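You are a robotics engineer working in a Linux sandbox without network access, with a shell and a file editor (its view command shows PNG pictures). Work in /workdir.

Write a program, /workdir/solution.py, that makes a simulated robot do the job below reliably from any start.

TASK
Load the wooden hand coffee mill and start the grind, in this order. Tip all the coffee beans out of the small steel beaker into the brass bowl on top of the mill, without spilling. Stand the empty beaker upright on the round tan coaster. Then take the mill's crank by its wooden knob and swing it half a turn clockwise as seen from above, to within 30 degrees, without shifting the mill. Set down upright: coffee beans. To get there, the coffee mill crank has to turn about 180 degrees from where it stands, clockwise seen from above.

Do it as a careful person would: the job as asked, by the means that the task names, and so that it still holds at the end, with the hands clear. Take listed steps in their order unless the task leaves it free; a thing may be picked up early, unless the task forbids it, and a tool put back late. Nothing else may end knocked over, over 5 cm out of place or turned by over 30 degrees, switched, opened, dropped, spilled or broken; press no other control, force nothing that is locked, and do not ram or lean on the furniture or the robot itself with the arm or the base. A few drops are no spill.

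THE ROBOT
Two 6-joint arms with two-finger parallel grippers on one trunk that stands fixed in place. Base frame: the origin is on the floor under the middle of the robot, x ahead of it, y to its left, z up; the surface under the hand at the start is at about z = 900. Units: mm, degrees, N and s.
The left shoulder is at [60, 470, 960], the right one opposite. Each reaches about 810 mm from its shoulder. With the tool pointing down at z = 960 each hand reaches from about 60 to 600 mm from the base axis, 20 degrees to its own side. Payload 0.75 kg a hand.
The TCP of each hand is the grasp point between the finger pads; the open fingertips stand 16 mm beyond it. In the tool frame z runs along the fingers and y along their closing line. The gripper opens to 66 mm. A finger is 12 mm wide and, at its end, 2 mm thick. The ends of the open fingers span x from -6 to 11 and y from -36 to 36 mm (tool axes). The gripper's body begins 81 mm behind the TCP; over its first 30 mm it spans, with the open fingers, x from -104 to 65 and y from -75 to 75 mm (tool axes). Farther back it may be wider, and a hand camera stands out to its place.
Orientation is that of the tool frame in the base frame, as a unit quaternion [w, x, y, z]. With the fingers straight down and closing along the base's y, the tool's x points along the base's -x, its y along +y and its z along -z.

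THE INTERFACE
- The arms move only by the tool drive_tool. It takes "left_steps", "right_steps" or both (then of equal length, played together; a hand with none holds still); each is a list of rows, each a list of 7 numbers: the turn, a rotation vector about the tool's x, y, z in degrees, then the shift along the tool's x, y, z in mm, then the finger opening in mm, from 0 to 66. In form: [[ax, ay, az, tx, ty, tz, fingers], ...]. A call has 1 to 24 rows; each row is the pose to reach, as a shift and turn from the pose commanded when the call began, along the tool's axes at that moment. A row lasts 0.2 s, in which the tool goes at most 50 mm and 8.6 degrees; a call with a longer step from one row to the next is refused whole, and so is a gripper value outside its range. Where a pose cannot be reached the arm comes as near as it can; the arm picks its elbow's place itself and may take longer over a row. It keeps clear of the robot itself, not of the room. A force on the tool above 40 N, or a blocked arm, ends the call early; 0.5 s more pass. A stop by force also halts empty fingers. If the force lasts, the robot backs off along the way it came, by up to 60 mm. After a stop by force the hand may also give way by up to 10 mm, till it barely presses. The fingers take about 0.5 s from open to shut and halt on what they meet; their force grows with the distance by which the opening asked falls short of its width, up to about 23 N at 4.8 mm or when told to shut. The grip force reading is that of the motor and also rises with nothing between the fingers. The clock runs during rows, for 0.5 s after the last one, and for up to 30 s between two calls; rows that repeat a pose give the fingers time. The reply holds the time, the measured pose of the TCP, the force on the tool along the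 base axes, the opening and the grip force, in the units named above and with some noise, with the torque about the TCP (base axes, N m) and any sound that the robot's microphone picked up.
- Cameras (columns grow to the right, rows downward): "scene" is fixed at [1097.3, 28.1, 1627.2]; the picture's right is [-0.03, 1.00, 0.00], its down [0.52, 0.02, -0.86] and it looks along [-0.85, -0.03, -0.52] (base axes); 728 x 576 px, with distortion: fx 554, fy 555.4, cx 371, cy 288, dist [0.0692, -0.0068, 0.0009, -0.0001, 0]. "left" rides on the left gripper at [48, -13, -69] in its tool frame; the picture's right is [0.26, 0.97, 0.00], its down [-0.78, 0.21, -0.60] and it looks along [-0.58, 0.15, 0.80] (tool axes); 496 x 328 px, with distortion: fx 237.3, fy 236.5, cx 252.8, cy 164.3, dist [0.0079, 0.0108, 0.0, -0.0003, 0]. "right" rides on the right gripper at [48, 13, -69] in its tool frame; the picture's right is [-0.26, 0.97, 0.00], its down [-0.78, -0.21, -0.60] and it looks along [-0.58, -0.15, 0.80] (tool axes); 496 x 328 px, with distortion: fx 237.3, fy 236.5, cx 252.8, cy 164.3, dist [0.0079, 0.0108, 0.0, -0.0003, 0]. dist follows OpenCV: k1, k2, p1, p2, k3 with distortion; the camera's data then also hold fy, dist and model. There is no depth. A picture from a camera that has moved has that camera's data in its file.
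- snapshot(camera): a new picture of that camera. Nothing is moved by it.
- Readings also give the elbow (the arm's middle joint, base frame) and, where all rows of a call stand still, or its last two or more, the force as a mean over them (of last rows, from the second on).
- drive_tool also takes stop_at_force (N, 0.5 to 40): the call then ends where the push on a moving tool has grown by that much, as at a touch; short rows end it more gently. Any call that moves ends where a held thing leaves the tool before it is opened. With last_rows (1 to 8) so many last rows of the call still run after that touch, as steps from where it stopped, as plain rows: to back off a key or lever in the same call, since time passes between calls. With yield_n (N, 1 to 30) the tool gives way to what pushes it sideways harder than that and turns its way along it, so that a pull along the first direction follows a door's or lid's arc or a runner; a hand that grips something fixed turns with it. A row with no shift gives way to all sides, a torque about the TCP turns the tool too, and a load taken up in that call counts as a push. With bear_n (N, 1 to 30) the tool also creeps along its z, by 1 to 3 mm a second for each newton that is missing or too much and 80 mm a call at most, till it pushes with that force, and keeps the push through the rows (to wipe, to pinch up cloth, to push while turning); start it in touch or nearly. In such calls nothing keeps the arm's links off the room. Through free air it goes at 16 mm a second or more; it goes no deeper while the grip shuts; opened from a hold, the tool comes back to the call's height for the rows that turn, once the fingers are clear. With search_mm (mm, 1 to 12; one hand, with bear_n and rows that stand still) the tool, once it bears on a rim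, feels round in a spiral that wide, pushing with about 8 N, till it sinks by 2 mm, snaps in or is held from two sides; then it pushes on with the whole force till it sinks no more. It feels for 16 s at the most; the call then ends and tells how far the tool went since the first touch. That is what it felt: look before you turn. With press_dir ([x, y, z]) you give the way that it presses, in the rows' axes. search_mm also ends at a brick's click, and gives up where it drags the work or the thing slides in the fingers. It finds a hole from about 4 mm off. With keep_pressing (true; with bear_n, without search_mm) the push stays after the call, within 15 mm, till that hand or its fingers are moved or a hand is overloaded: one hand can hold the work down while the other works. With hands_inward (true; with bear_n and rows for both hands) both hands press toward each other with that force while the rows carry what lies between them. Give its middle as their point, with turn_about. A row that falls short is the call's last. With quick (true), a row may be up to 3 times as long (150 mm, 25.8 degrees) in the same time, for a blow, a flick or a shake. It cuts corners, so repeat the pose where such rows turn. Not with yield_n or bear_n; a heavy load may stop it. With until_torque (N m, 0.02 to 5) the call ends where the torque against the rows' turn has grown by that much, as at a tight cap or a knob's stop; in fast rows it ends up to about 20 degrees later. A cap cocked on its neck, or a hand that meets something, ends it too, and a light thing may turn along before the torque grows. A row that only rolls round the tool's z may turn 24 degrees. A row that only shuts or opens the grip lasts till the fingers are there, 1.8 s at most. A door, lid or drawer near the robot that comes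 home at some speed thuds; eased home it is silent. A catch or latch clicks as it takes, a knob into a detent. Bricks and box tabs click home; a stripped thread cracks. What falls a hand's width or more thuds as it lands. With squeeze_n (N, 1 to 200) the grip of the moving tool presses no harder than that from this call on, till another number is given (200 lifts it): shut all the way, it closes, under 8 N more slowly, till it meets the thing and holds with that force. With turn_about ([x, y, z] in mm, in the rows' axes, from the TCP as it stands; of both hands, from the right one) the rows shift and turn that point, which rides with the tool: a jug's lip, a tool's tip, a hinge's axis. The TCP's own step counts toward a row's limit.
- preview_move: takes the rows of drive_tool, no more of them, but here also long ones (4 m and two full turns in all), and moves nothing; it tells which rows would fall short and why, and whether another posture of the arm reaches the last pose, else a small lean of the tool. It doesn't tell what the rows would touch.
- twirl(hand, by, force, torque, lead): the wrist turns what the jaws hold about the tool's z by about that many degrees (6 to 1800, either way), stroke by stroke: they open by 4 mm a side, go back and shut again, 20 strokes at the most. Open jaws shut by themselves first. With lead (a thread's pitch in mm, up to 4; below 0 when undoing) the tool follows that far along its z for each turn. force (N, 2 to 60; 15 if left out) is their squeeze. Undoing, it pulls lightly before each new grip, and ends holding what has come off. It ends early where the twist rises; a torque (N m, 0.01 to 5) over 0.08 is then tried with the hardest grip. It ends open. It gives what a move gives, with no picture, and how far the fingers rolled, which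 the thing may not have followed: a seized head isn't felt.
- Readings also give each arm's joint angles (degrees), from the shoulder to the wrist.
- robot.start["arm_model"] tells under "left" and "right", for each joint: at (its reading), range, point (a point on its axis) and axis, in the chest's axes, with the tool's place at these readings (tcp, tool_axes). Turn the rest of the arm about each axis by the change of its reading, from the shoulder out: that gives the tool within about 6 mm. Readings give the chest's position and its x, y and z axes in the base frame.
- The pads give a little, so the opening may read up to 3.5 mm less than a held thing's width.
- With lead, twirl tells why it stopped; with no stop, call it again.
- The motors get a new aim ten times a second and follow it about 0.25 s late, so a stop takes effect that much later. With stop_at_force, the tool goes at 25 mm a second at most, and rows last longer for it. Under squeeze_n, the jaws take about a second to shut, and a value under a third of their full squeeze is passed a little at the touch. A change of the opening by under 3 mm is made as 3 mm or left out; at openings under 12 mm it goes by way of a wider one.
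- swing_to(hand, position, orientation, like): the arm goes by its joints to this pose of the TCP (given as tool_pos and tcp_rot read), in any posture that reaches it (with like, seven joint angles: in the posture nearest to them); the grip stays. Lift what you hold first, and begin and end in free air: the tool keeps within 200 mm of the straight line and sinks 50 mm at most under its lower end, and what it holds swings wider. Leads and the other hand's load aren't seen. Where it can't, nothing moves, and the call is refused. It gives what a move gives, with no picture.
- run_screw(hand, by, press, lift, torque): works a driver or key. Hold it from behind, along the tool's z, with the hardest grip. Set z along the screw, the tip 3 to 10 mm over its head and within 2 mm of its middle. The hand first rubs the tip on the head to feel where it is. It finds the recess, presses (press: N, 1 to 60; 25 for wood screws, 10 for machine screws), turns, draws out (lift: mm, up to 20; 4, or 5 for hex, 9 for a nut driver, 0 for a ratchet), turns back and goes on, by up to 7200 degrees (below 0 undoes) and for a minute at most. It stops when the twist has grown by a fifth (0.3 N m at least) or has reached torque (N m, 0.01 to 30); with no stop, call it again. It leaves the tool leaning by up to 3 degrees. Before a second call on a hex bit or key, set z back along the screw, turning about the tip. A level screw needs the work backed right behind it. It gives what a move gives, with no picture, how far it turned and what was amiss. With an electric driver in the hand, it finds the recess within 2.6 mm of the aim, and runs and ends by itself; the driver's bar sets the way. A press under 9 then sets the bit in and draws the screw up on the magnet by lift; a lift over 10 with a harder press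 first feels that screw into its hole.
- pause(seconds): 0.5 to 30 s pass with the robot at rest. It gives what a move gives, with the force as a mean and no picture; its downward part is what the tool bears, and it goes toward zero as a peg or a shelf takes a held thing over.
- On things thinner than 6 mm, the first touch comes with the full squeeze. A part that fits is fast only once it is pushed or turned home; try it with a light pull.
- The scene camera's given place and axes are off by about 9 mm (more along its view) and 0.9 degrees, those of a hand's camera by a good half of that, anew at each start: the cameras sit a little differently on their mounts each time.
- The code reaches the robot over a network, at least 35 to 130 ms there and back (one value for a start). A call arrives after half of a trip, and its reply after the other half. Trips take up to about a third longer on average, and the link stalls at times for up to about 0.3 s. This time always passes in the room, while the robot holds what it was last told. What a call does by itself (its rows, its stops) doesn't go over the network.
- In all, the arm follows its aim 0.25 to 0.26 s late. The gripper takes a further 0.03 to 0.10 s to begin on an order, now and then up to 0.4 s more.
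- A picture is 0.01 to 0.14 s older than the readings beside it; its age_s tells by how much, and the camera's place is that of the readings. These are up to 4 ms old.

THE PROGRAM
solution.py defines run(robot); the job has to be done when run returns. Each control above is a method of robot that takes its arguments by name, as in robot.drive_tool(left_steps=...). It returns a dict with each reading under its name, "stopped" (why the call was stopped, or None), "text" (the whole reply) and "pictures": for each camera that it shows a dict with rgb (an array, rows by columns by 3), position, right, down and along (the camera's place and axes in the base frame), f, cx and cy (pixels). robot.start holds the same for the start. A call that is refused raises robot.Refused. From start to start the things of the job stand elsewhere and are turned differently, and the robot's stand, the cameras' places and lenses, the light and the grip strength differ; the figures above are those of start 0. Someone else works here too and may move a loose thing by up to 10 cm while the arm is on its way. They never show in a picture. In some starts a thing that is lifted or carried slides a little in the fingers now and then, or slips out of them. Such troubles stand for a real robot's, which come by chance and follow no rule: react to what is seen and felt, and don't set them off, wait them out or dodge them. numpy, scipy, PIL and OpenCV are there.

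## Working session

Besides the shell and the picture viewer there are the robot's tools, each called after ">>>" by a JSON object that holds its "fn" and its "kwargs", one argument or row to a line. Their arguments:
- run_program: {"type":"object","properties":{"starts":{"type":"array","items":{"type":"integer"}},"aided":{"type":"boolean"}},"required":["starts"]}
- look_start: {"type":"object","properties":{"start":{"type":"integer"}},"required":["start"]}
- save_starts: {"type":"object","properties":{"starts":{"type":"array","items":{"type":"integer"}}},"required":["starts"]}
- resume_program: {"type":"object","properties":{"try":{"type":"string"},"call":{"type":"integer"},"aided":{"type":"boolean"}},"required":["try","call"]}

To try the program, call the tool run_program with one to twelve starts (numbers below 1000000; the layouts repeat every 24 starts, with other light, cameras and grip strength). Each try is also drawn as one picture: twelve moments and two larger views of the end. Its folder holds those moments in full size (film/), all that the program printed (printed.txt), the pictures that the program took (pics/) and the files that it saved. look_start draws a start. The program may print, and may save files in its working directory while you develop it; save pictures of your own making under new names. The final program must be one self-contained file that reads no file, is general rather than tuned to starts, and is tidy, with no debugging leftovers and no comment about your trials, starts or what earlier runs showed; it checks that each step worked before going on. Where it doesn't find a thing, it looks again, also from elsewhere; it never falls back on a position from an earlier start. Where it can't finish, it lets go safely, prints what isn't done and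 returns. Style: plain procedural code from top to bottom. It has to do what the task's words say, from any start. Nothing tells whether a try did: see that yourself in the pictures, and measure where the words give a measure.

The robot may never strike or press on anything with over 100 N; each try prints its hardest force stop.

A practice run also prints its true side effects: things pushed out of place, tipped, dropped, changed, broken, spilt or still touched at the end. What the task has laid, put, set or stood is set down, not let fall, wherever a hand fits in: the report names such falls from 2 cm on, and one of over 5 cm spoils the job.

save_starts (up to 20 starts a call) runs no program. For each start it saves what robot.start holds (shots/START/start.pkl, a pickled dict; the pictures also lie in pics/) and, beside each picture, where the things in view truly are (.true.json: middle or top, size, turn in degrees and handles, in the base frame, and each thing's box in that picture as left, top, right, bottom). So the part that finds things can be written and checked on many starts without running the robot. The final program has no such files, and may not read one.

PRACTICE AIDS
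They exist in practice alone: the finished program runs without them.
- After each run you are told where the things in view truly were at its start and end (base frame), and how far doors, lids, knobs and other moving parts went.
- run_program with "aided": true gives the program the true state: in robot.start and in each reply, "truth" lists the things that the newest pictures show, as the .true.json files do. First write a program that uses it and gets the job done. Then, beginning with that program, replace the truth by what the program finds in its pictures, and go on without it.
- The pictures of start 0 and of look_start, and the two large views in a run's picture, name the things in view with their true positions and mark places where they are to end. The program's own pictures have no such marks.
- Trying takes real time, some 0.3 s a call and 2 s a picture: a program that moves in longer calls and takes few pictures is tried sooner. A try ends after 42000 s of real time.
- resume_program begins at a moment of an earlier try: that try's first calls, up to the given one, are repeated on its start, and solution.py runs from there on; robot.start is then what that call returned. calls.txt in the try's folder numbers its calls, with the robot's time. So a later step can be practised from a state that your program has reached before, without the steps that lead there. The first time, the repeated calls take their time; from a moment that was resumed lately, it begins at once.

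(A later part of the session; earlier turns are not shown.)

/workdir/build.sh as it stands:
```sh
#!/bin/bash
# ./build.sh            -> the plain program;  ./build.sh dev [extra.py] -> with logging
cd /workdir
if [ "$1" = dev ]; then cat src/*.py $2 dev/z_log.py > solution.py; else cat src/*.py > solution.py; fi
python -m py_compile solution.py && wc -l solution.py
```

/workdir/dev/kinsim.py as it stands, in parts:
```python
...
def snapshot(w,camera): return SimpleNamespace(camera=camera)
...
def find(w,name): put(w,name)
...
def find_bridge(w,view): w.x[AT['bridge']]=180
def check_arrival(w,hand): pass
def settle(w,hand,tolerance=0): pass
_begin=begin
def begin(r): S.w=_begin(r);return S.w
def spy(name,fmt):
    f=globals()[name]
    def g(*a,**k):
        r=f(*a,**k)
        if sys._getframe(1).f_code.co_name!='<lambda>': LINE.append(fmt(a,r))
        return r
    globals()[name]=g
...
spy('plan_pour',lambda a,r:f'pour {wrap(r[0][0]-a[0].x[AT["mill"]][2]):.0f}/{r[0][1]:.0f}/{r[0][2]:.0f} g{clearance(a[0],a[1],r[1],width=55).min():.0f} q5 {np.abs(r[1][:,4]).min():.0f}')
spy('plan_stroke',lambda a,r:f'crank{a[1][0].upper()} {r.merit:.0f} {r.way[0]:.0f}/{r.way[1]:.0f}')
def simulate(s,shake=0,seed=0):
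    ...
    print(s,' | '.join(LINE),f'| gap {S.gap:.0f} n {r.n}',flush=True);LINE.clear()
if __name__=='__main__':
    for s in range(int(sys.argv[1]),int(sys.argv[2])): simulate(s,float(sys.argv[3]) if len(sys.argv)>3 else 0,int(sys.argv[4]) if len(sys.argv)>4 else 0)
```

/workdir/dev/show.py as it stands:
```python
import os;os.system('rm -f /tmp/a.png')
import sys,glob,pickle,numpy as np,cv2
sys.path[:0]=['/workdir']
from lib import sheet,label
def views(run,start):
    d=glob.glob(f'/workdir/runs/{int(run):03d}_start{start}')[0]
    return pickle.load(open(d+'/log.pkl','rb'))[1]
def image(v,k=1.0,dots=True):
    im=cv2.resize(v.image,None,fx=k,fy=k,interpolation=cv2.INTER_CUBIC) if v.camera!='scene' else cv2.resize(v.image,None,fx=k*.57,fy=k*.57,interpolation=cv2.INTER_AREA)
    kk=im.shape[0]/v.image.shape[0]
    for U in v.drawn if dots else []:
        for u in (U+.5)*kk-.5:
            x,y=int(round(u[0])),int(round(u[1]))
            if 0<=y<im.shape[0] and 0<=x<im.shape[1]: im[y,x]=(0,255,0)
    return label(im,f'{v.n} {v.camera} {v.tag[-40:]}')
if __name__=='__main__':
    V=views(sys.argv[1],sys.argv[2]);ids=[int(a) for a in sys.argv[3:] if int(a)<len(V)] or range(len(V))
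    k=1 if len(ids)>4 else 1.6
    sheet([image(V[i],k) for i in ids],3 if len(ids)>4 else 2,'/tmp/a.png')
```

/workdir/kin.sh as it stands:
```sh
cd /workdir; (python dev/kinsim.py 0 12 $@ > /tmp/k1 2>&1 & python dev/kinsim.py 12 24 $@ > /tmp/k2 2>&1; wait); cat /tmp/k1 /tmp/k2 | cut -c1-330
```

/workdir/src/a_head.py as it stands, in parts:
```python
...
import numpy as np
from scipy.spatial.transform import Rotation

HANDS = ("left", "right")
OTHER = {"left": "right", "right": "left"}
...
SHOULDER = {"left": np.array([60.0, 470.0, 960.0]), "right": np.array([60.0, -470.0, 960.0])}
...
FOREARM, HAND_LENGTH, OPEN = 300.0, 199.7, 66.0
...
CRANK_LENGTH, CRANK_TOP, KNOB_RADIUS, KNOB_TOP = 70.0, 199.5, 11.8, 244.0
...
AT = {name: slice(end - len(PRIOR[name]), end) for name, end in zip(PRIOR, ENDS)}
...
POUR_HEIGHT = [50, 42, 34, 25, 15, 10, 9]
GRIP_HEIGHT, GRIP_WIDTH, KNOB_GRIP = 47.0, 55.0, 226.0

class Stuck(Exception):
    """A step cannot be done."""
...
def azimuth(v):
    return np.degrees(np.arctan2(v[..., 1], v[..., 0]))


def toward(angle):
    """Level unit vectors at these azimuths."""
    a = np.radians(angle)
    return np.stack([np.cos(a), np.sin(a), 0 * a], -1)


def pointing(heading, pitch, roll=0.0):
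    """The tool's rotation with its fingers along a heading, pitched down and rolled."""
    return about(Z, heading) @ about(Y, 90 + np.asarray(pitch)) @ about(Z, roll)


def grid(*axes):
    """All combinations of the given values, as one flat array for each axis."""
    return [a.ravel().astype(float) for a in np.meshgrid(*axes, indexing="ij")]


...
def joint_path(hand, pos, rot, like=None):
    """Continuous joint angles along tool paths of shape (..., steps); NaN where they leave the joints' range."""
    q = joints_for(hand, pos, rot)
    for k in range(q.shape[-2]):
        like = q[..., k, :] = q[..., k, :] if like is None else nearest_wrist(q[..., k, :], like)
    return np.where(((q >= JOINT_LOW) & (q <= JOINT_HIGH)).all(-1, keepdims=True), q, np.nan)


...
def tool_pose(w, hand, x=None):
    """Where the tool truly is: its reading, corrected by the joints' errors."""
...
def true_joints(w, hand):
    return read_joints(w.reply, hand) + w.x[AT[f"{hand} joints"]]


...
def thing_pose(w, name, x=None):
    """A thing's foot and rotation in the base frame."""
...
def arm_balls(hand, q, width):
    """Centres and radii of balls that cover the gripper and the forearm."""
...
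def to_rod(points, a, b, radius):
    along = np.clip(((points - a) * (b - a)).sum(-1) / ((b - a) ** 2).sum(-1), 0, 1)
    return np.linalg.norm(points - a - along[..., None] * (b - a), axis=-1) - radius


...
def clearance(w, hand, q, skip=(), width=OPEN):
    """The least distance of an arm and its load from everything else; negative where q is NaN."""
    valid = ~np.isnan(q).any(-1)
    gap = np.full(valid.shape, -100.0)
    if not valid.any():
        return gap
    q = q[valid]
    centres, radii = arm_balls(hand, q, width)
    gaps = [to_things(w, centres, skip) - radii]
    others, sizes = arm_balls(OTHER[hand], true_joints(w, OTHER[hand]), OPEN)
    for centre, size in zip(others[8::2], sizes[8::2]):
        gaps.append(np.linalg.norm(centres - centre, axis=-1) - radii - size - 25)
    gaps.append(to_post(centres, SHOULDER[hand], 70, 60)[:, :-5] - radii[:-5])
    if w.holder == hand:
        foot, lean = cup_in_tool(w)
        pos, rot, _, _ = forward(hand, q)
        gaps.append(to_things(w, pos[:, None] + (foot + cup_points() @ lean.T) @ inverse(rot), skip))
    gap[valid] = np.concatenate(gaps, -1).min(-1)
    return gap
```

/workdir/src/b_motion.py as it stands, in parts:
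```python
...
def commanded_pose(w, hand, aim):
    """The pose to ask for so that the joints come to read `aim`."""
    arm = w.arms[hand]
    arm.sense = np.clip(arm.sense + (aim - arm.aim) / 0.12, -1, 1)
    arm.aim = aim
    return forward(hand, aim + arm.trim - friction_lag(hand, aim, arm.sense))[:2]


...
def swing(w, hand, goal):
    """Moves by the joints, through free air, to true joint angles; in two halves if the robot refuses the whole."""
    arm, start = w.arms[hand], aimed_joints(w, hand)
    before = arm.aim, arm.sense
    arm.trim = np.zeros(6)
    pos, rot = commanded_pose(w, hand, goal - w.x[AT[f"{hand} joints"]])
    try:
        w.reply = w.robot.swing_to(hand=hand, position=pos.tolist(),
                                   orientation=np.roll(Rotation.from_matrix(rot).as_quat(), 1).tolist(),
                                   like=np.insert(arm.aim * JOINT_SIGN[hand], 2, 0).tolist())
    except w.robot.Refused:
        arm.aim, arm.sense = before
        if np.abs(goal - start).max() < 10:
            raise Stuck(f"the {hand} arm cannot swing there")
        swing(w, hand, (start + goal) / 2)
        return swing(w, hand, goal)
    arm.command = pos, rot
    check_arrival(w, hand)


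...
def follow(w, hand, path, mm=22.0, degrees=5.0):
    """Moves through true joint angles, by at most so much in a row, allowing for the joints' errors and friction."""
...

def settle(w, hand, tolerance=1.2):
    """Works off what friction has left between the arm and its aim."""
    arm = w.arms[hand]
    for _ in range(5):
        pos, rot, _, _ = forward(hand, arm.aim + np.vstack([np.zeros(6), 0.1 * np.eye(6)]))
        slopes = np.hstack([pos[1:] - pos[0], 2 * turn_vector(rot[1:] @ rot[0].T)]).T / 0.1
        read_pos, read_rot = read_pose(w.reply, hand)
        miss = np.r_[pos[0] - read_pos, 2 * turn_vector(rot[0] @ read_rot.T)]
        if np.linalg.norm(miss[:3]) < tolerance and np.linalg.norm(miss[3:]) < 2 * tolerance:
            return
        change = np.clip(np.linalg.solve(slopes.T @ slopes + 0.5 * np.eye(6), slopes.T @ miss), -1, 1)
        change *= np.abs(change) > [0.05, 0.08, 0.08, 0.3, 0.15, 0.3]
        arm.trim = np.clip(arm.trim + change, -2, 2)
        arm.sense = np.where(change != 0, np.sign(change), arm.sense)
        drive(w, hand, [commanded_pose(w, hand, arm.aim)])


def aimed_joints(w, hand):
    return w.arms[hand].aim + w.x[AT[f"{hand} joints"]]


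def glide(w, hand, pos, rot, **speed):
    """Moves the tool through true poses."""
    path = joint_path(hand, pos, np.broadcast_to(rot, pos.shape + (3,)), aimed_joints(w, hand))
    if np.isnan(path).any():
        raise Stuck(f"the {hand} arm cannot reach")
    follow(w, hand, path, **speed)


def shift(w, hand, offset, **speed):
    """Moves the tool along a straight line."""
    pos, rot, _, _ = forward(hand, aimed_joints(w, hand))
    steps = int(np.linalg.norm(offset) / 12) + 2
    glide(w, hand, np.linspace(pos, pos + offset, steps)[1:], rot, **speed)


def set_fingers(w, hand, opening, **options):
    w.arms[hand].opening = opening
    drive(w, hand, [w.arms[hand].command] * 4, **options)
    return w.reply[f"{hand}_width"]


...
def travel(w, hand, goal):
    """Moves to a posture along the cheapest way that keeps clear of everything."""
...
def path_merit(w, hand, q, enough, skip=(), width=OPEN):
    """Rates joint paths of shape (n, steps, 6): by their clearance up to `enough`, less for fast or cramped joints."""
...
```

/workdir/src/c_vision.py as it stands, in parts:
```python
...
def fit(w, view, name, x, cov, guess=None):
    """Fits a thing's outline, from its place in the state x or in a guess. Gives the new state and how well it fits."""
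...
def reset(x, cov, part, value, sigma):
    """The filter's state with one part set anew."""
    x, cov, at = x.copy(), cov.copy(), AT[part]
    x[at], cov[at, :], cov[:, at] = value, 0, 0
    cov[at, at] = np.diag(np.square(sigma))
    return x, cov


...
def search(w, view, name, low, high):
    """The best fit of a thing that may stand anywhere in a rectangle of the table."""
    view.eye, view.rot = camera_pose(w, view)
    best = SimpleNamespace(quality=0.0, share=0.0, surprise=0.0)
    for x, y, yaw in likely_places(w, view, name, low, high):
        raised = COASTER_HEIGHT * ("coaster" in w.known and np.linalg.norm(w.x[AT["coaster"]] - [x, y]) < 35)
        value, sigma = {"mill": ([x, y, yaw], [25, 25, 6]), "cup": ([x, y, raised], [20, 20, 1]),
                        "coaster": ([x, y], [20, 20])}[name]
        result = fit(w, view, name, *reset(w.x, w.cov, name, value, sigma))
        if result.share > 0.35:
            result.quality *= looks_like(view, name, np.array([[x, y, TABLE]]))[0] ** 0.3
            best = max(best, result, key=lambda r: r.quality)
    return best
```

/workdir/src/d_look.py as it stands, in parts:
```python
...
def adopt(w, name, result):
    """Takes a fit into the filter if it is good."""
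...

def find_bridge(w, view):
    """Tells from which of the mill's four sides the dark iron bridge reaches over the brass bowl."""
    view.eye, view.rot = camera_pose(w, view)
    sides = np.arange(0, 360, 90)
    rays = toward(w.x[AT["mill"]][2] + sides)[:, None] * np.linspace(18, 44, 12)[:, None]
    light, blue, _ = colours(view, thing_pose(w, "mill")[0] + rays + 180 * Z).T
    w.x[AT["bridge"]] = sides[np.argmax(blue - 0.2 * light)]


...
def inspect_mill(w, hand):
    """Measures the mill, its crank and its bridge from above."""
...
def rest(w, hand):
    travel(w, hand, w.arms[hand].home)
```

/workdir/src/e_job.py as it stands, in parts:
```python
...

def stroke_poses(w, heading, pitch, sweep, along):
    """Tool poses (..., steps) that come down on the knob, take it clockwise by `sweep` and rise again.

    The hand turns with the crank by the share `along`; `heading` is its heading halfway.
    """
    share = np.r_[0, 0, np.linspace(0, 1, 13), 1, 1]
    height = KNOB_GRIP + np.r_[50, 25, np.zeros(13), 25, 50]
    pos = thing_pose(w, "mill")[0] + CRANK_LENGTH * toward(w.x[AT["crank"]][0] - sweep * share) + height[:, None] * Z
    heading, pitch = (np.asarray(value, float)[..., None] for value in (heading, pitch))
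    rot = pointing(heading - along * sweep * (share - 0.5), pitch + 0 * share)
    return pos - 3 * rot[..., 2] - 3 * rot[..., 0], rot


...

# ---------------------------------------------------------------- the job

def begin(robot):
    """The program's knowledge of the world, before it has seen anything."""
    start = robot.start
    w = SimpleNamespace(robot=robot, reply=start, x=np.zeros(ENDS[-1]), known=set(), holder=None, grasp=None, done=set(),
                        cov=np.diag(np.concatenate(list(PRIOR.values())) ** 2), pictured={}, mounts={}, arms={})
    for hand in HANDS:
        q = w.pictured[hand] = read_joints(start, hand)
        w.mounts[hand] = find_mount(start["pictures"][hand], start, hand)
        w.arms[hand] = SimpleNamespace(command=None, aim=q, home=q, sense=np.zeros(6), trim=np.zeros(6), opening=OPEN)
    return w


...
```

```bash
cd /workdir && cp -r src /tmp/src_013 && python - <<'E'
import re
def sub(path, old, new, count=1):
    s=open(path).read()
    assert old in s, (path, old)
    open(path,'w').write(s.replace(old,new) if count==0 else s.replace(old,new,count))

# --- clearance from the other arm, now and on its planned way
sub('src/a_head.py','''    others, sizes = arm_balls(OTHER[hand], true_joints(w, OTHER[hand]), OPEN)
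    for centre, size in zip(others[8::2], sizes[8::2]):
        gaps.append(np.linalg.norm(centres - centre, axis=-1) - radii - size - 25)
''','''    if "other arm" not in skip:
        for posture in [true_joints(w, OTHER[hand]), *w.arms[OTHER[hand]].ahead]:
            others, sizes = arm_balls(OTHER[hand], posture, OPEN)
            apart = cdist(centres.reshape(-1, 3), others) - sizes - 15
            gaps.append(apart.min(1).reshape(centres.shape[:-1]) - radii)
''')
sub('src/a_head.py','from scipy.spatial.transform import Rotation','from scipy.spatial.distance import cdist\nfrom scipy.spatial.transform import Rotation')

# --- no settling
s=open('src/b_motion.py').read()
s=s[:s.index('def settle(')]+s[s.index('def aimed_joints('):]
s=s.replace('aim + arm.trim - friction_lag','aim - friction_lag').replace('    arm.trim = np.zeros(6)\n','')
open('src/b_motion.py','w').write(s)
s=open('src/e_job.py').read()
s=re.sub(r' *settle\(w, hand\)\n','',s)
s=s.replace('trim=np.zeros(6), opening=OPEN','ahead=[], opening=OPEN')
a=s.index('def stroke_poses('); b=s.index('# ---------------------------------------------------------------- the job')
s=s[:a]+'''def crank_to_go(w):
    """How many degrees the crank has yet to turn clockwise on the mill."""
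    return (w.x[AT["crank"]][0] - w.x[AT["mill"]][2] - w.crank_goal + 90) % 360 - 90


def stroke_poses(w, heading, pitch, sweep, along):
    """Tool poses (..., steps) that come up to the knob, take it clockwise by `sweep` and draw back; and the knob's way.

    The knob is fixed to the crank, so the hand turns with it, by the share `along`; `heading` is its heading halfway.
    """
    share = np.r_[0, 0, np.linspace(0, 1, 9), 1, 1]
    back = np.r_[55, 28, np.zeros(9), 28, 55][:, None]
    heading, pitch, sweep, along = (np.asarray(value, float)[..., None] for value in (heading, pitch, sweep, along))
    knob = thing_pose(w, "mill")[0] + CRANK_LENGTH * toward(w.x[AT["crank"]][0] - sweep * share)
    rot = pointing(heading - along * sweep * (share - 0.5), pitch + 0 * share)
    return knob + KNOB_GRIP * Z - (back + 1) * rot[..., 2] - 3 * rot[..., 0], rot, knob


def plan_stroke(w, hand):
    """The best next stroke of one hand: a long one, clear of the mill, that pushes the knob with a finger's face."""
    mill, to_go = thing_pose(w, "mill")[0], crank_to_go(w)
    strokes = np.ceil(abs(to_go) / 66) + np.arange(3)
    heading, pitch, sweep, along = grid(azimuth(mill - SHOULDER[hand]) + np.arange(-70, 71, 7), np.arange(4, 56, 5),
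                                        to_go / strokes, [1, 0.6])
    pos, rot, knob = stroke_poses(w, heading, pitch, sweep, along)
    q = joint_path(hand, pos, rot)
    reached = ~np.isnan(q).any((1, 2))
    if not reached.any():
        return SimpleNamespace(merit=-np.inf)
    heading, pitch, sweep, along, q, knob = (a[reached] for a in (heading, pitch, sweep, along, q, knob))
    centres, radii = arm_balls(hand, q, KNOB_OPENING)
    over_crank = (to_rod(centres, mill + 196 * Z, knob[:, :, None] + 196 * Z, 7) - radii).min((1, 2))
    askew = np.abs(np.sin(np.radians(w.x[AT["crank"]][0] - sweep / 2 - heading)))
    merit = (path_merit(w, hand, q, np.minimum(over_crank, 14), ("crank", "other arm"), KNOB_OPENING)
             + np.abs(sweep) * (0.1 - 0.2 * (1 - along)) - 3 * askew - 0.02 * np.abs(q[..., 3]).max(1))
    best = merit.argmax()
    return SimpleNamespace(merit=merit[best], hand=hand, start=q[best, 0],
                           way=(heading[best], pitch[best], sweep[best], along[best]))


def stroke(w, plan):
    """Takes the knob, swings it by one stroke and lets go; does nothing if the knob is not where it is expected."""
    hand = plan.hand
    travel(w, hand, plan.start)
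    for step in (1, 2):
        result = fit(w, snapshot(w, hand), "crank", w.x, w.cov)
        if result.surprise > 30 or not adopt(w, "crank", result):
            return follow(w, hand, plan.start[None], mm=8)
        pos, rot, _ = stroke_poses(w, *plan.way)
        glide(w, hand, pos[step:step + 1], rot[step], mm=6)
    fit(w, snapshot(w, hand), "crank", w.x, w.cov)
    if abs(set_fingers(w, hand, 0, squeeze_n=6) - 2 * KNOB_RADIUS) < 5:
        glide(w, hand, pos[3:-2], rot[3:-2], mm=4, degrees=3)
        w.x, w.cov = reset(w.x, w.cov, "crank", w.x[AT["crank"]] - plan.way[2], [4])
    fit(w, snapshot(w, hand), "crank", w.x, w.cov)
    set_fingers(w, hand, OPEN)
    shift(w, hand, -55 * tool_pose(w, hand)[1][:, 2], mm=8)


def turn_crank(w):
    """Takes the crank by its knob half a turn clockwise, stroke by stroke, and measures how far it went."""
    hand = "left" if thing_pose(w, "mill")[0][1] > 0 else "right"
    for _ in range(14):
        inspect_mill(w, hand)
        if -20 < crank_to_go(w) < 10:
            return rest(w, hand)
        plan = max((plan_stroke(w, each) for each in HANDS), key=lambda p: p.merit + 2.5 * (p.hand == hand))
        if plan.merit < -8:
            raise Stuck("the knob is out of reach")
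        if plan.hand == hand:
            stroke(w, plan)
        else:
            rest(w, hand)
            hand = plan.hand
    raise Stuck("the crank does not follow the hand")


'''+s[b:]
s=s.replace("return SimpleNamespace(merit=-np.inf)","return SimpleNamespace(merit=-np.inf, hand=hand)")
s=s.replace("done=set(),\n","done=set(),\n                        crank_goal=None,\n")
open('src/e_job.py','w').write(s)
sub('src/a_head.py','GRIP_HEIGHT, GRIP_WIDTH, KNOB_GRIP = 47.0, 55.0, 226.0','GRIP_HEIGHT, GRIP_WIDTH, KNOB_GRIP, KNOB_OPENING = 47.0, 55.0, 228.0, 66.0')
sub('src/d_look.py','''            find_bridge(w, view)
            return view''','''            find_bridge(w, view)
            if w.crank_goal is None:
                w.crank_goal = w.x[AT["crank"]][0] - w.x[AT["mill"]][2] - 180
            return view''')
sub('src/c_vision.py','''        value, sigma = {"mill": ([x, y, yaw], [25, 25, 6])''','''        yaw += 90 * round((w.x[AT["mill"]][2] - yaw) / 90)
        value, sigma = {"mill": ([x, y, yaw], [25, 25, 6])''')
E
cat > dev/x_crank.py <<'E'

def run(robot):
    w = begin(robot)
    for name in ("mill", "cup", "coaster"):
        find(w, name)
    w.done.add("pour")
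    turn_crank(w)
E
python - <<'E'
s=open('/workdir/dev/kinsim.py').read()
s=s.replace("def settle(w,hand,tolerance=0): pass\n","""def fit(w,view,name,x,cov,guess=None): return SimpleNamespace(quality=1,surprise=0,share=1,x=x,cov=cov)
""")
s=s.replace("""spy('plan_stroke',lambda a,r:f'crank{a[1][0].upper()} {r.merit:.0f} {r.way[0]:.0f}/{r.way[1]:.0f}')""",
"""spy('stroke',lambda a,r:f'{a[1].hand[0].upper()}{a[1].merit:.0f} '+'{:.0f}/{:.0f}/{:.0f}/{:.1f}'.format(*a[1].way))""")
s=s.replace("""if __name__=='__main__':
""","""if __name__=='__main__':
    import os
    if os.environ.get('X'): exec(open('/workdir/dev/'+os.environ['X']).read())
""")
open('/workdir/dev/kinsim.py','w').write(s)
E
time X=x_crank.py ./kin.sh
```

```text
0 R17 31/34/60/1.0 | R17 24/44/60/1.0 | R17 38/54/60/1.0 | gap 35 n 32
1 R15 53/29/45/1.0 | R16 32/29/45/1.0 | R15 11/29/45/1.0 | R16 74/19/45/1.0 | gap 37 n 43
2 R18 21/44/60/1.0 | R16 7/49/60/1.0 | R19 56/54/60/1.0 | gap 35 n 32
3 R15 31/29/45/1.0 | R15 3/14/45/1.0 | R15 38/44/45/1.0 | R18 52/49/45/1.0 | gap 33 n 44
4 R18 29/44/60/1.0 | R16 15/49/60/1.0 | R19 57/54/60/1.0 | gap 35 n 32
5 R17 30/39/60/1.0 | R16 2/19/60/1.0 | R19 51/54/60/1.0 | gap 36 n 35
6 R18 32/39/60/1.0 | R17 18/49/60/1.0 | R18 53/54/60/1.0 | gap 31 n 31
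7 R18 35/34/60/1.0 | R17 14/39/60/1.0 | R16 42/49/60/1.0 | gap 36 n 33
8 R19 32/44/60/1.0 | R17 11/49/60/1.0 | R17 39/54/60/1.0 | gap 33 n 31
9 L15 -25/24/36/1.0 | R14 26/24/36/1.0 | R14 26/34/36/1.0 | R16 75/19/36/1.0 | R17 47/49/36/1.0 | gap 35 n 51
10 R8 26/29/45/0.6 | R15 19/29/45/1.0 | R15 12/39/45/1.0 | R17 47/44/45/1.0 | gap 33 n 42
11 R16 34/29/45/1.0 | R15 20/34/45/1.0 | R15 48/44/45/1.0 | R18 62/49/45/1.0 | gap 36 n 42
12 R19 37/39/60/1.0 | R17 23/49/60/1.0 | R17 58/54/60/1.0 | gap 32 n 30
13 R16 28/29/45/1.0 | R15 0/19/45/1.0 | R16 70/19/45/1.0 | R18 49/54/45/1.0 | gap 36 n 45
14 R18 36/44/60/1.0 | R17 15/49/60/1.0 | R18 64/54/60/1.0 | gap 31 n 31
15 R15 30/29/45/1.0 | R15 2/14/45/1.0 | R15 44/39/45/1.0 | R18 51/49/45/1.0 | gap 33 n 44
16 R14 54/9/60/1.0 | R15 19/34/40/1.0 | R15 75/19/40/1.0 | R17 68/39/40/1.0 | gap 29 n 43
17 R18 23/39/60/1.0 | R16 9/49/60/1.0 | R19 58/54/60/1.0 | gap 34 n 30
18 L15 -17/29/45/1.0 | L15 -45/24/34/1.0 | L13 -45/29/25/1.0 | L14 -45/24/38/1.0 | L15 -73/29/38/1.0 | gap 36 n 51
19 L18 -18/39/60/1.0 | L18 -46/39/60/1.0 | L17 -60/44/60/1.0 | gap 36 n 31
20 R0 33/24/45/0.6 | R14 26/19/27/1.0 | R14 12/24/36/1.0 | R14 40/34/36/1.0 | R16 68/24/36/1.0 | gap 36 n 52
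21 R19 34/44/60/1.0 | R17 13/44/60/1.0 | R17 41/54/60/1.0 | gap 35 n 32
22 R19 45/39/60/1.0 | R17 24/39/60/1.0 | R16 -4/19/60/1.0 | gap 37 n 34
23 R17 31/34/45/1.0 | R15 3/24/45/1.0 | R16 73/19/45/1.0 | R18 52/54/45/1.0 | gap 35 n 45
real	0m23.420s
user	0m44.569s
sys	0m1.092s
```

```bash
cd /workdir && ./build.sh dev dev/x_crank.py
```

```text
1324 solution.py
```

>>> {"fn": "run_program", "kwargs": {
  "starts": [0,18,20],
  "aided": true
}}

```text
start 0: the program ran to its end; ended at 173 s after 115 calls; force stops 0; side effects: none; picture: runs/014_start0/film.png
truly, at the start (base frame, mm): coffee bean cup middle [333.0, -164.0, 943.0], turned 158.0 degrees; coffee mill middle [470.0, -63.0, 992.0], turned 90.0 degrees; coaster middle [398.0, 158.0, 903.0], turned -1.0 degrees; coffee mill crank middle [505.0, -21.0, 1113.0], turned to 40.0 degrees (shut 0.0, open 360.0); egg cup middle [330.0, -613.0, 924.0], turned 90.0 degrees; water jug middle [581.0, -392.0, 975.0], turned -100.0 degrees; kitchen scale tare button middle [569.0, 345.0, 919.0], slid to -0.0 (shut 0.0, open 2.0); wooden spoon middle [560.0, -640.0, 908.0], turned -87.0 degrees; kitchen scale middle [655.0, 400.0, 909.0], turned -90.0 degrees
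truly, at the end (base frame, mm): coffee bean cup middle [333.0, -164.0, 943.0], turned 158.0 degrees; coffee mill middle [472.0, -73.0, 992.0], turned 83.0 degrees; coaster middle [398.0, 158.0, 903.0], turned -1.0 degrees; coffee mill crank middle [434.0, -113.0, 1114.0], turned to 216.5 degrees (shut 0.0, open 360.0); egg cup middle [330.0, -613.0, 924.0], turned 90.0 degrees; water jug middle [581.0, -392.0, 975.0], turned -100.0 degrees; kitchen scale tare button middle [569.0, 345.0, 919.0], slid to -0.0 (shut 0.0, open 2.0); wooden spoon middle [560.0, -640.0, 908.0], turned -87.0 degrees; kitchen scale middle [655.0, 400.0, 909.0], turned -90.0 degrees
truly, parts that move: coffee mill crank turns from 0 (shut) to 360 (open) degrees: 40 at the start, 40 to 216.5 on the way, 216.5 at the end; kitchen scale tare button slides from 0 (shut) to 2 (open) mm: -0 at the start, -0 to -0 on the way, -0 at the end; soda maker button slides from 0 (shut) to 12 (open) mm: -0 at the start, -0 to -0 on the way, -0 at the end

start 18: the program ran to its end; ended at 165 s after 131 calls; force stops 0; side effects: none; picture: runs/014_start18/film.png
truly, at the start (base frame, mm): coffee bean cup middle [317.0, -223.0, 943.0], turned -103.0 degrees; coffee mill middle [498.0, 33.0, 992.0], turned 87.0 degrees; coaster middle [416.0, 217.0, 903.0], turned 170.0 degrees; coffee mill crank middle [535.0, 73.0, 1113.0], turned to 40.0 degrees (shut 0.0, open 360.0); egg cup middle [330.0, -493.0, 924.0], turned 90.0 degrees; kitchen scale tare button middle [569.0, 395.0, 919.0], slid to -0.0 (shut 0.0, open 2.0); water jug middle [581.0, -342.0, 975.0], turned -100.0 degrees; wooden spoon middle [560.0, -590.0, 908.0], turned -87.0 degrees; kitchen scale middle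 [655.0, 450.0, 909.0], turned -90.0 degrees
truly, at the end (base frame, mm): coffee bean cup middle [317.0, -223.0, 943.0], turned -103.0 degrees; coffee mill middle [498.0, 33.0, 992.0], turned 87.0 degrees; coaster middle [416.0, 217.0, 903.0], turned 170.0 degrees; coffee mill crank middle [535.0, 73.0, 1113.0], turned to 40.0 degrees (shut 0.0, open 360.0); coffee grounds box middle [514.0, 32.0, 940.0], turned 87.0 degrees; egg cup middle [330.0, -493.0, 924.0], turned 90.0 degrees; orange half middle [675.0, 155.0, 931.0], turned -90.0 degrees; juice glass middle [725.0, 40.0, 943.0], turned -90.0 degrees; fruit board middle [675.0, 200.0, 907.0], turned -90.0 degrees; orange half middle [675.0, 245.0, 931.0], turned -90.0 degrees; pasta dough middle [645.0, -130.0, 917.0], turned -90.0 degrees; dough plate middle [645.0, -130.0, 908.0], turned -90.0 degrees; water jug middle [581.0, -342.0, 975.0], turned -100.0 degrees; kitchen scale tare button middle [569.0, 395.0, 919.0], slid to -0.0 (shut 0.0, open 2.0); wooden spoon middle [560.0, -590.0, 908.0], turned -87.0 degrees; soda maker button middle [925.0, 70.0, 1220.0], slid to -0.0 (shut 0.0, open 12.0)
truly, parts that move: coffee mill crank turns from 0 (shut) to 360 (open) degrees: 40 at the start, 40 to 40 on the way, 40 at the end; kitchen scale tare button slides from 0 (shut) to 2 (open) mm: -0 at the start, -0 to -0 on the way, -0 at the end; soda maker button slides from 0 (shut) to 12 (open) mm: -0 at the start, -0 to -0 on the way, -0 at the end
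Traceback (most recent call last):
  File "solution.py", line 1319, in run
    try: _run(_Robot(robot))
         ~~~~^^^^^^^^^^^^^^^
  File "solution.py", line 1261, in run
    turn_crank(w)
    ~~~~~~~~~~^^^
  File "solution.py", line 1227, in turn_crank
    raise Stuck("the crank does not follow the hand")
<run_path>.Stuck: the crank does not follow the hand

start 20: the program ran to its end; ended at 32 s after 25 calls; force stops 0; side effects: none; picture: runs/014_start20/film.png
truly, at the start (base frame, mm): coffee bean cup middle [490.0, -185.0, 943.0], turned -32.0 degrees; coffee mill middle [555.0, -50.0, 992.0], turned 90.0 degrees; coaster middle [420.0, 74.0, 903.0], turned -178.0 degrees; coffee mill crank middle [590.0, -8.0, 1113.0], turned to 40.0 degrees (shut 0.0, open 360.0); egg cup middle [415.0, -600.0, 924.0], turned 90.0 degrees; water jug middle [631.0, -492.0, 975.0], turned -100.0 degrees
truly, at the end (base frame, mm): coffee bean cup middle [490.0, -185.0, 943.0], turned -32.0 degrees; coffee mill middle [555.0, -50.0, 992.0], turned 90.0 degrees; coaster middle [420.0, 74.0, 903.0], turned -178.0 degrees; coffee mill crank middle [590.0, -8.0, 1113.0], turned to 40.0 degrees (shut 0.0, open 360.0); orange half middle [725.0, 5.0, 931.0], turned -90.0 degrees; orange half middle [725.0, 95.0, 931.0], turned -90.0 degrees; fruit board middle [725.0, 50.0, 907.0], turned -90.0 degrees; juice glass middle [775.0, -110.0, 943.0], turned -90.0 degrees; kitchen scale tare button middle [619.0, 245.0, 919.0], slid to -0.0 (shut 0.0, open 2.0); pasta dough middle [695.0, -280.0, 917.0], turned -90.0 degrees; dough plate middle [695.0, -280.0, 908.0], turned -90.0 degrees; kitchen scale middle [705.0, 300.0, 909.0], turned -90.0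 degrees; soda bottle middle [962.0, -80.0, 1013.0], turned -90.0 degrees; soda maker middle [1020.0, -80.0, 1055.0], turned -90.0 degrees
truly, parts that move: coffee mill crank turns from 0 (shut) to 360 (open) degrees: 40 at the start, 40 to 40 on the way, 40 at the end; kitchen scale tare button slides from 0 (shut) to 2 (open) mm: -0 at the start, -0 to -0 on the way, -0 at the end
nk(w)
    ~~~~~~~~~~^^^
  File "solution.py", line 1223, in turn_crank
    stroke(w, plan)
    ~~~~~~^^^^^^^^^
  File "solution.py", line 1202, in stroke
    glide(w, hand, pos[step:step + 1], rot[step], mm=6)
    ~~~~~^^^^^^^^^^^^^^^^^^^^^^^^^^^^^^^^^^^^^^^^^^^^^^
  File "solution.py", line 374, in glide
    raise Stuck(f"the {hand} arm cannot reach")
<run_path>.Stuck: the right arm cannot reach
```

```bash
cd /workdir && cut -c1-200 runs/014_start0/log.txt | head -75; head -24 runs/014_start18/log.txt | cut -c1-200; python dev/show.py 14 0 3 4 5 6 7 8 9 10 11
```

```text
mounts {'left': np.float64(1.0), 'right': np.float64(1.0)}
   picture 0 scene find
      adopt mill q0.68 share1.00 surprise1 at [472.1 -62.  900. ] moved [472.1 -62.    0. ] err [2.1 1.  0. ] 0.0
   picture 1 scene find
      adopt cup q0.93 share0.89 surprise0 at [ 336.4 -163.9  900. ] moved [ 336.4 -163.9   -0. ] err [ 3.4  0.1 -0.5] tilt 0/0 
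   picture 2 scene find
      adopt coaster q0.85 share1.00 surprise0 at [401.7 160.1 900. ] moved [401.7 160.1   0. ] err [3.7 2.1 0.5] 
7 t9.7 look/travel/swing r n0 pos[ 413.5 -123.9 1240.3] miss[ 0.7 -0.2  0.2] rot[ 0.3 -0.   0.1] q[ 41   7  55   9  76 146] F[-13.2 -12.3 -15.6] w65.9 g0.0
   picture 3 right inspect_mill/inspect/look
      adopt mill q0.67 share1.00 surprise2 at [476.7 -64.7 900. ] moved [ 3.4 -2.   0. ] err [ 6.7 -1.7  0. ] 0.3
      adopt crank q1.14 share0.85 surprise0 at [477.1 -64.9 900. ] moved [ 0.4 -0.2  0. ] err -0.2 50.0
10 t15.1 stroke/travel/swing r n0 pos[ 442.4  -97.3 1213.1] miss[ 0.4 -0.   1.2] rot[ 0.3 -0.1 -0.1] q[ 37   6  70  26  54 -27] F[15.5 12.6 11.3] w65.9 g0.1
11 t16.2 stroke/travel/swing r n0 pos[ 493.3  -50.2 1161.9] miss[ 0.3 -1.2 -0.2] rot[-0.  -0.2 -0.1] q[ 38  19  61  26  50 -28] F[-15.7 -12.9 -10.1] w65.9 g0.1
   picture 4 right turn_crank/stroke
      poor crank q0.47 share0.68 surprise0
      FAIL crank q0.47 share0.68 surprise0 at [477.1 -64.9 900. ] moved [0. 0. 0.] err -0.2 50.0
14 t18.1 turn_crank/stroke r n1 pos[ 493.8  -49.3 1162.4] miss[ 0.8 -0.3  0.3] rot[ 0.1 -0.2 -0.2] q[ 38  19  61  26  50 -28] F[-14.7 -12.1  -7. ] w65.9 g0.1
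15 t19.4 look/travel/swing r n0 pos[ 442.2  -97.5 1212.3] miss[ 0.2 -0.2  0.4] rot[ 0.2  0.  -0. ] q[ 37   6  70  26  54 -27] F[14.5 10.6  9. ] w65.9 g0.1
16 t21.9 look/travel/swing r n0 pos[ 426.2 -120.2 1198.9] miss[ 0.7 -0.7 -0.6] rot[-0.5 -0.1 -0.1] q[ 35  14  53  24  82 112] F[-18.  -12.8 -17. ] w65.9 g0.2
   picture 5 right inspect_mill/inspect/look
      adopt mill q0.60 share1.00 surprise1 at [477.2 -65.3 900. ] moved [ 0.1 -0.4  0. ] err [ 7.2 -2.3  0. ] 0.2
      adopt crank q0.97 share0.78 surprise0 at [477.6 -65.3 900. ] moved [0.4 0.1 0. ] err -0.3 49.9
19 t26.9 stroke/travel/swing r n0 pos[ 443.5  -97.4 1213.3] miss[0.5 0.6 0.9] rot[ 0.1  0.1 -0. ] q[ 36   6  70  26  54 -27] F[14.6  9.1  8.9] w65.9 g0.2
20 t28.0 stroke/travel/swing r n0 pos[ 495.   -51.  1162.8] miss[ 0.7 -1.   0.2] rot[-0.  -0.3  0.1] q[ 38  19  61  26  50 -28] F[-16.6 -13.2  -8.9] w65.9 g0.1
   picture 6 right turn_crank/stroke
      poor crank q0.48 share0.65 surprise1
      FAIL crank q0.48 share0.65 surprise1 at [477.6 -65.3 900. ] moved [0. 0. 0.] err -0.3 49.9
23 t29.9 turn_crank/stroke r n1 pos[ 495.1  -49.4 1163.8] miss[0.8 0.6 1.2] rot[ 0.3 -0.6  0.1] q[ 38  19  61  26  50 -28] F[-11.1  -8.6  -6.1] w65.9 g0.0
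24 t31.2 look/travel/swing r n0 pos[ 442.7  -97.9 1213.4] miss[-0.3  0.1  1. ] rot[-0.1 -0.2 -0.2] q[ 37   6  70  26  54 -26] F[14.4 11.2  9.1] w65.9 g0.2
25 t33.7 look/travel/swing r n0 pos[ 426.3 -120.3 1199.1] miss[ 0.1 -0.4 -1. ] rot[-0.4 -0.2  0.1] q[ 34  14  53  24  82 112] F[-17.7 -10.6 -16.3] w65.9 g0.1
   picture 7 right inspect_mill/inspect/look
      adopt mill q0.59 share1.00 surprise0 at [477.4 -65.6 900. ] moved [-0.2 -0.3  0. ] err [ 7.4 -2.6  0. ] 0.2
      adopt crank q0.96 share0.78 surprise0 at [477.5 -65.6 900. ] moved [0.1 0.  0. ] err -0.1 50.1
28 t38.7 stroke/travel/swing r n0 pos[ 443.3  -97.6 1213.5] miss[0.2 0.7 1. ] rot[ 0.3 -0.3 -0.1] q[ 36   6  70  27  54 -27] F[16.5 10.8 11.5] w65.9 g0.0
29 t39.8 stroke/travel/swing r n0 pos[ 494.5  -51.1 1162.7] miss[ 0.  -0.7  0.1] rot[0.1 0.  0.1] q[ 37  19  61  27  50 -28] F[-16.3 -12.1  -9.7] w65.9 g0.1
   picture 8 right turn_crank/stroke
      adopt crank q0.56 share0.67 surprise1 at [476.3 -64.7 900. ] moved [-1.2  0.8  0. ] err -0.5 49.7
32 t42.6 turn_crank/stroke/glide r n5 pos[ 508.8  -34.4 1146.3] miss[ 1.5 -1.4 -0.6] rot[ 0.2 -0.1 -0.3] q[ 38  24  58  26  49 -27] F[-17.8 -15.3  -9.1] w65.9 g0.0
   picture 9 right turn_crank/stroke
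      adopt crank q0.60 share0.71 surprise1 at [475.7 -65.  900. ] moved [-0.6 -0.3  0. ] err -0.7 49.5
35 t45.4 turn_crank/stroke/glide r n5 pos[ 521.3  -14.5 1130.6] miss[ 2.  -1.  -0.2] rot[ 0.1 -0.4 -0.1] q[ 39  29  52  25  48 -26] F[-19.6 -17.1  -9.7] w65.9 g0.1
   picture 10 right turn_crank/stroke
      poor crank q0.48 share0.71 surprise1
38 t51.1 turn_crank/stroke/set_fingers r n4 pos[ 521.6  -12.7 1131.5] miss[2.3 0.8 0.7] rot[ 0.1 -0.3 -0.4] q[ 39  29  51  25  48 -25] F[-11.8 -11.   -0.2] w22.1 g5.8
39 t55.3 turn_crank/stroke/glide r n18 pos[ 548.7  -67.5 1125.9] miss[ 3.  -2.4  1.4] rot[ 0.4 -0.3 -0.4] q[ 47  29  52 -32  55  44] F[-12.3 -18.4  -4.9] w21.8 g5.6
   picture 11 right turn_crank/stroke
      poor crank q0.43 share0.46 surprise0
42 t58.0 turn_crank/stroke/set_fingers r n4 pos[ 547.1  -65.3 1125.3] miss[ 1.4 -0.2  0.8] rot[ 0.2 -0.2 -0.1] q[ 48  29  52 -32  56  44] F[6.1 6.4 7.2] w65.9 g0.0
43 t60.6 stroke/shift/glide r n10 pos[ 501.4  -77.2 1154.7] miss[ 0.2 -0.9 -0.1] rot[ 0.2 -0.  -0.2] q[ 51  20  60 -34  58  47] F[15.9 16.8  7.2] w65.9 g0.1
44 t61.8 look/travel/swing r n0 pos[ 447.7 -121.8 1205.1] miss[-0.7  0.4  0.6] rot[0.3 0.1 0.2] q[ 53   7  69 -34  62  46] F[11.  13.9 10. ] w65.9 g0.0
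45 t63.7 look/travel/swing r n0 pos[ 426.2 -121.2 1199.5] miss[-0.4 -0.1 -0.1] rot[-0.   0.2  0.1] q[ 34  14  54  26  82 111] F[-17.4 -10.2 -17.3] w65.9 g0.0
   picture 12 right inspect_mill/inspect/look
      poor mill q0.45 share1.00 surprise14
      adopt mill q0.63 share1.00 surprise1 at [476.4 -75.3 900. ] moved [  0.7 -10.3   0. ] err [ 4.4 -2.3  0. ] -6.3
      adopt crank q1.04 share0.81 surprise1 at [476.5 -76.3 900. ] moved [ 0.1 -1.   0. ] err 3.2 14.0
48 t68.3 stroke/travel/swing r n0 pos[ 509.8  -90.8 1159.1] miss[ 0.9  0.  -0. ] rot[ 0.  -0.2 -0. ] q[40 13 70  3 42  0] F[15.8 12.   9. ] w65.9 g0.1
   picture 13 right turn_crank/stroke
      poor crank q0.45 share0.67 surprise0
      FAIL crank q0.45 share0.67 surprise0 at [476.5 -76.3 900. ] moved [0. 0. 0.] err 3.2 14.0
51 t70.3 turn_crank/stroke r n1 pos[ 509.6  -90.7 1159. ] miss[ 0.7  0.1 -0.1] rot[ 0.  -0.3  0.1] q[40 13 70  3 42  0] F[14.8 11.5  7.4] w65.9 g0.0
52 t73.1 look/travel/swing r n0 pos[ 418.9 -126.1 1196.7] miss[-1.3  0.6  0.1] rot[0.2 0.2 0.2] q[ 39   5  68  12  68 146] F[ -0.4  -0.7 -10.8] w65.9 g0.1
   picture 14 right inspect_mill/inspect/look
      adopt mill q0.63 share1.00 surprise1 at [476.9 -75.6 900. ] moved [0.4 0.8 0. ] err [ 4.9 -2.6  0. ] -6.5
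      adopt crank q1.01 share0.79 surprise0 at [476.9 -75.7 900. ] moved [ 0.1 -0.1  0. ] err 1.0 11.8
55 t78.1 stroke/travel/swing r n0 pos[ 510.7  -93.4 1158.8] miss[ 0.8 -0.1 -0. ] rot[-0.3 -0.2 -0.2] q[39 13 70  2 42  0] F[3.9 2.  7.3] w65.9 g0.2
   picture 15 right turn_crank/stroke
      adopt crank q0.59 share0.67 surprise1 at [476.5 -76.3 900. ] moved [-0.4 -0.6  0. ] err 0.6 11.5
58 t80.9 turn_crank/stroke/glide r n5 pos[ 527.   -79.9 1142.8] miss[0.1 0.8 0.2] rot[-0.  -0.1  0. ] q[39 18 67  3 41  0] F[-15.9 -11.8  -9.2] w65.9 g0.2
   picture 16 right turn_crank/stroke
      adopt crank q0.53 share0.67 surprise0 at [476.3 -76.3 900. ] moved [-0.2 -0.1  0. ] err 0.6 11.4
61 t83.7 turn_crank/stroke/glide r n5 pos[ 544.4  -66.3 1128.1] miss[-0.4 -0.2  1.2] rot[ 0.  -0.  -0.1] q[39 22 62  3 41  0] F[-16.6 -13.6  -7.7] w65.9 g0.0
   picture 17 right turn_crank/stroke
64 t89.2 turn_crank/stroke/set_fingers r n4 pos[ 546.   -66.  1129.3] miss[1.2 0.1 2.4] rot[ 0.3 -0.3  0. ] q[39 23 62  3 41  0] F[-5.4 -3.8 -0.4] w23.4 g4.4
65 t94.6 turn_crank/stroke/glide r n24 pos[ 531.2 -126.  1124.8] miss[0.4 0.6 1.9] rot[ 0.6 -0.5  0.3] q[ 50  27  55 -47  72  66] F[-11.  -15.2  -2.2] w23.4 g4.2
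   picture 18 right turn_crank/stroke
mounts {'left': np.float64(1.0), 'right': np.float64(0.99)}
   picture 0 scene find
      adopt mill q0.64 share1.00 surprise1 at [487.4  34.1 900. ] moved [487.4  34.1   0. ] err [-10.6   1.1   0. ] -3.2
   picture 1 scene find
      adopt cup q0.81 share1.00 surprise0 at [ 308.  -221.9  899.9] moved [ 308.  -221.9   -0.1] err [-9.   1.1 -0.6] tilt 0/0 
   picture 2 scene find
      adopt coaster q0.70 share1.00 surprise1 at [406.7 219.6 900. ] moved [406.7 219.6   0. ] err [-9.3  2.6  0.5] 
7 t10.1 look/travel/swing l n0 pos[ 430.8   97.6 1234.4] miss[-0.1 -0.7  1.7] rot[-0.3 -0.2 -0.1] q[ -42   14   46   -9   78 -147] F[-11.1  10.4 -11.2] w66.0 g0.1
   picture 3 left inspect_mill/inspect/look
      poor mill q0.26 share1.00 surprise2
      adopt mill q0.55 share1.00 surprise19 at [512.1  38.9 900. ] moved [24.9  2.9  0. ] err [14.1  5.9  0. ] -4.6
      adopt crank q1.45 share0.57 surprise0 at [512.3  38.9 900. ] moved [ 0.1 -0.   0. ] err 8.5 55.3
10 t13.6 stroke/travel/swing l n0 pos[ 433.3   98.1 1232.2] miss[ 2.1 -0.2  0.4] rot[-0.  -0.3  0. ] q[ -44   14   47   -2   77 -155] F[ 16.  -14.7  15.6] w66.0 g0.1
11 t15.6 stroke/travel/swing l n0 pos[ 505.6   96.1 1144.3] miss[ 0.7 -0.8 -0.3] rot[-0.5  0.2 -0.2] q[-55  27  53  52  74 -60] F[ 2.1 -2.4  6.1] w66.0 g0.0
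   picture 4 left turn_crank/stroke
      poor crank q0.31 share0.79 surprise0
      FAIL crank q0.31 share0.79 surprise0 at [512.3  38.9 900. ] moved [0. 0. 0.] err 8.5 55.3
14 t17.8 turn_crank/stroke l n1 pos[ 505.6   96.1 1143.8] miss[ 0.7 -0.8 -0.8] rot[-0.2  0.2 -0.2] q[-55  27  53  52  74 -60] F[0.9 0.2 4.5] w66.0 g0.0
15 t19.2 look/travel/swing l n0 pos[ 504.4   93.7 1194.1] miss[-0.8 -0.7 -0. ] rot[-0.2  0.4 -0.3] q[-55  32  34  49  82 -49] F[-14.1  22.  -14.5] w66.0 g0.0
16 t21.2 look/travel/swing l n0 pos[ 460.4   90.  1183. ] miss[-0.1 -0.7  0.7] rot[-0.1 -0.5 -0. ] q[ -40   17   52  -11   72 -139] F[ 16.3 -15.5  13.8] w66.0 g0.1
   picture 5 left inspect_mill/inspect/look
      adopt mill q0.61 share1.00 surprise2 at [511.   34.3 900. ] moved [-1.3 -4.5  0. ] err [13.   1.3  0. ] 2.3
      adopt crank q1.53 share0.62 surprise0 at [510.9  34.3 900. ] moved [-0.  -0.1  0. ] err 5.5 52.3
19 t25.9 stroke/travel/swing l n0 pos[ 452.3  138.7 1196.9] miss[-0.1  0.7 -0. ] rot[-0.3  0.2 -0. ] q[-58  13  65  52  76 -59] F[ 11.6 -16.1   7.4] w66.0 g0.1
```

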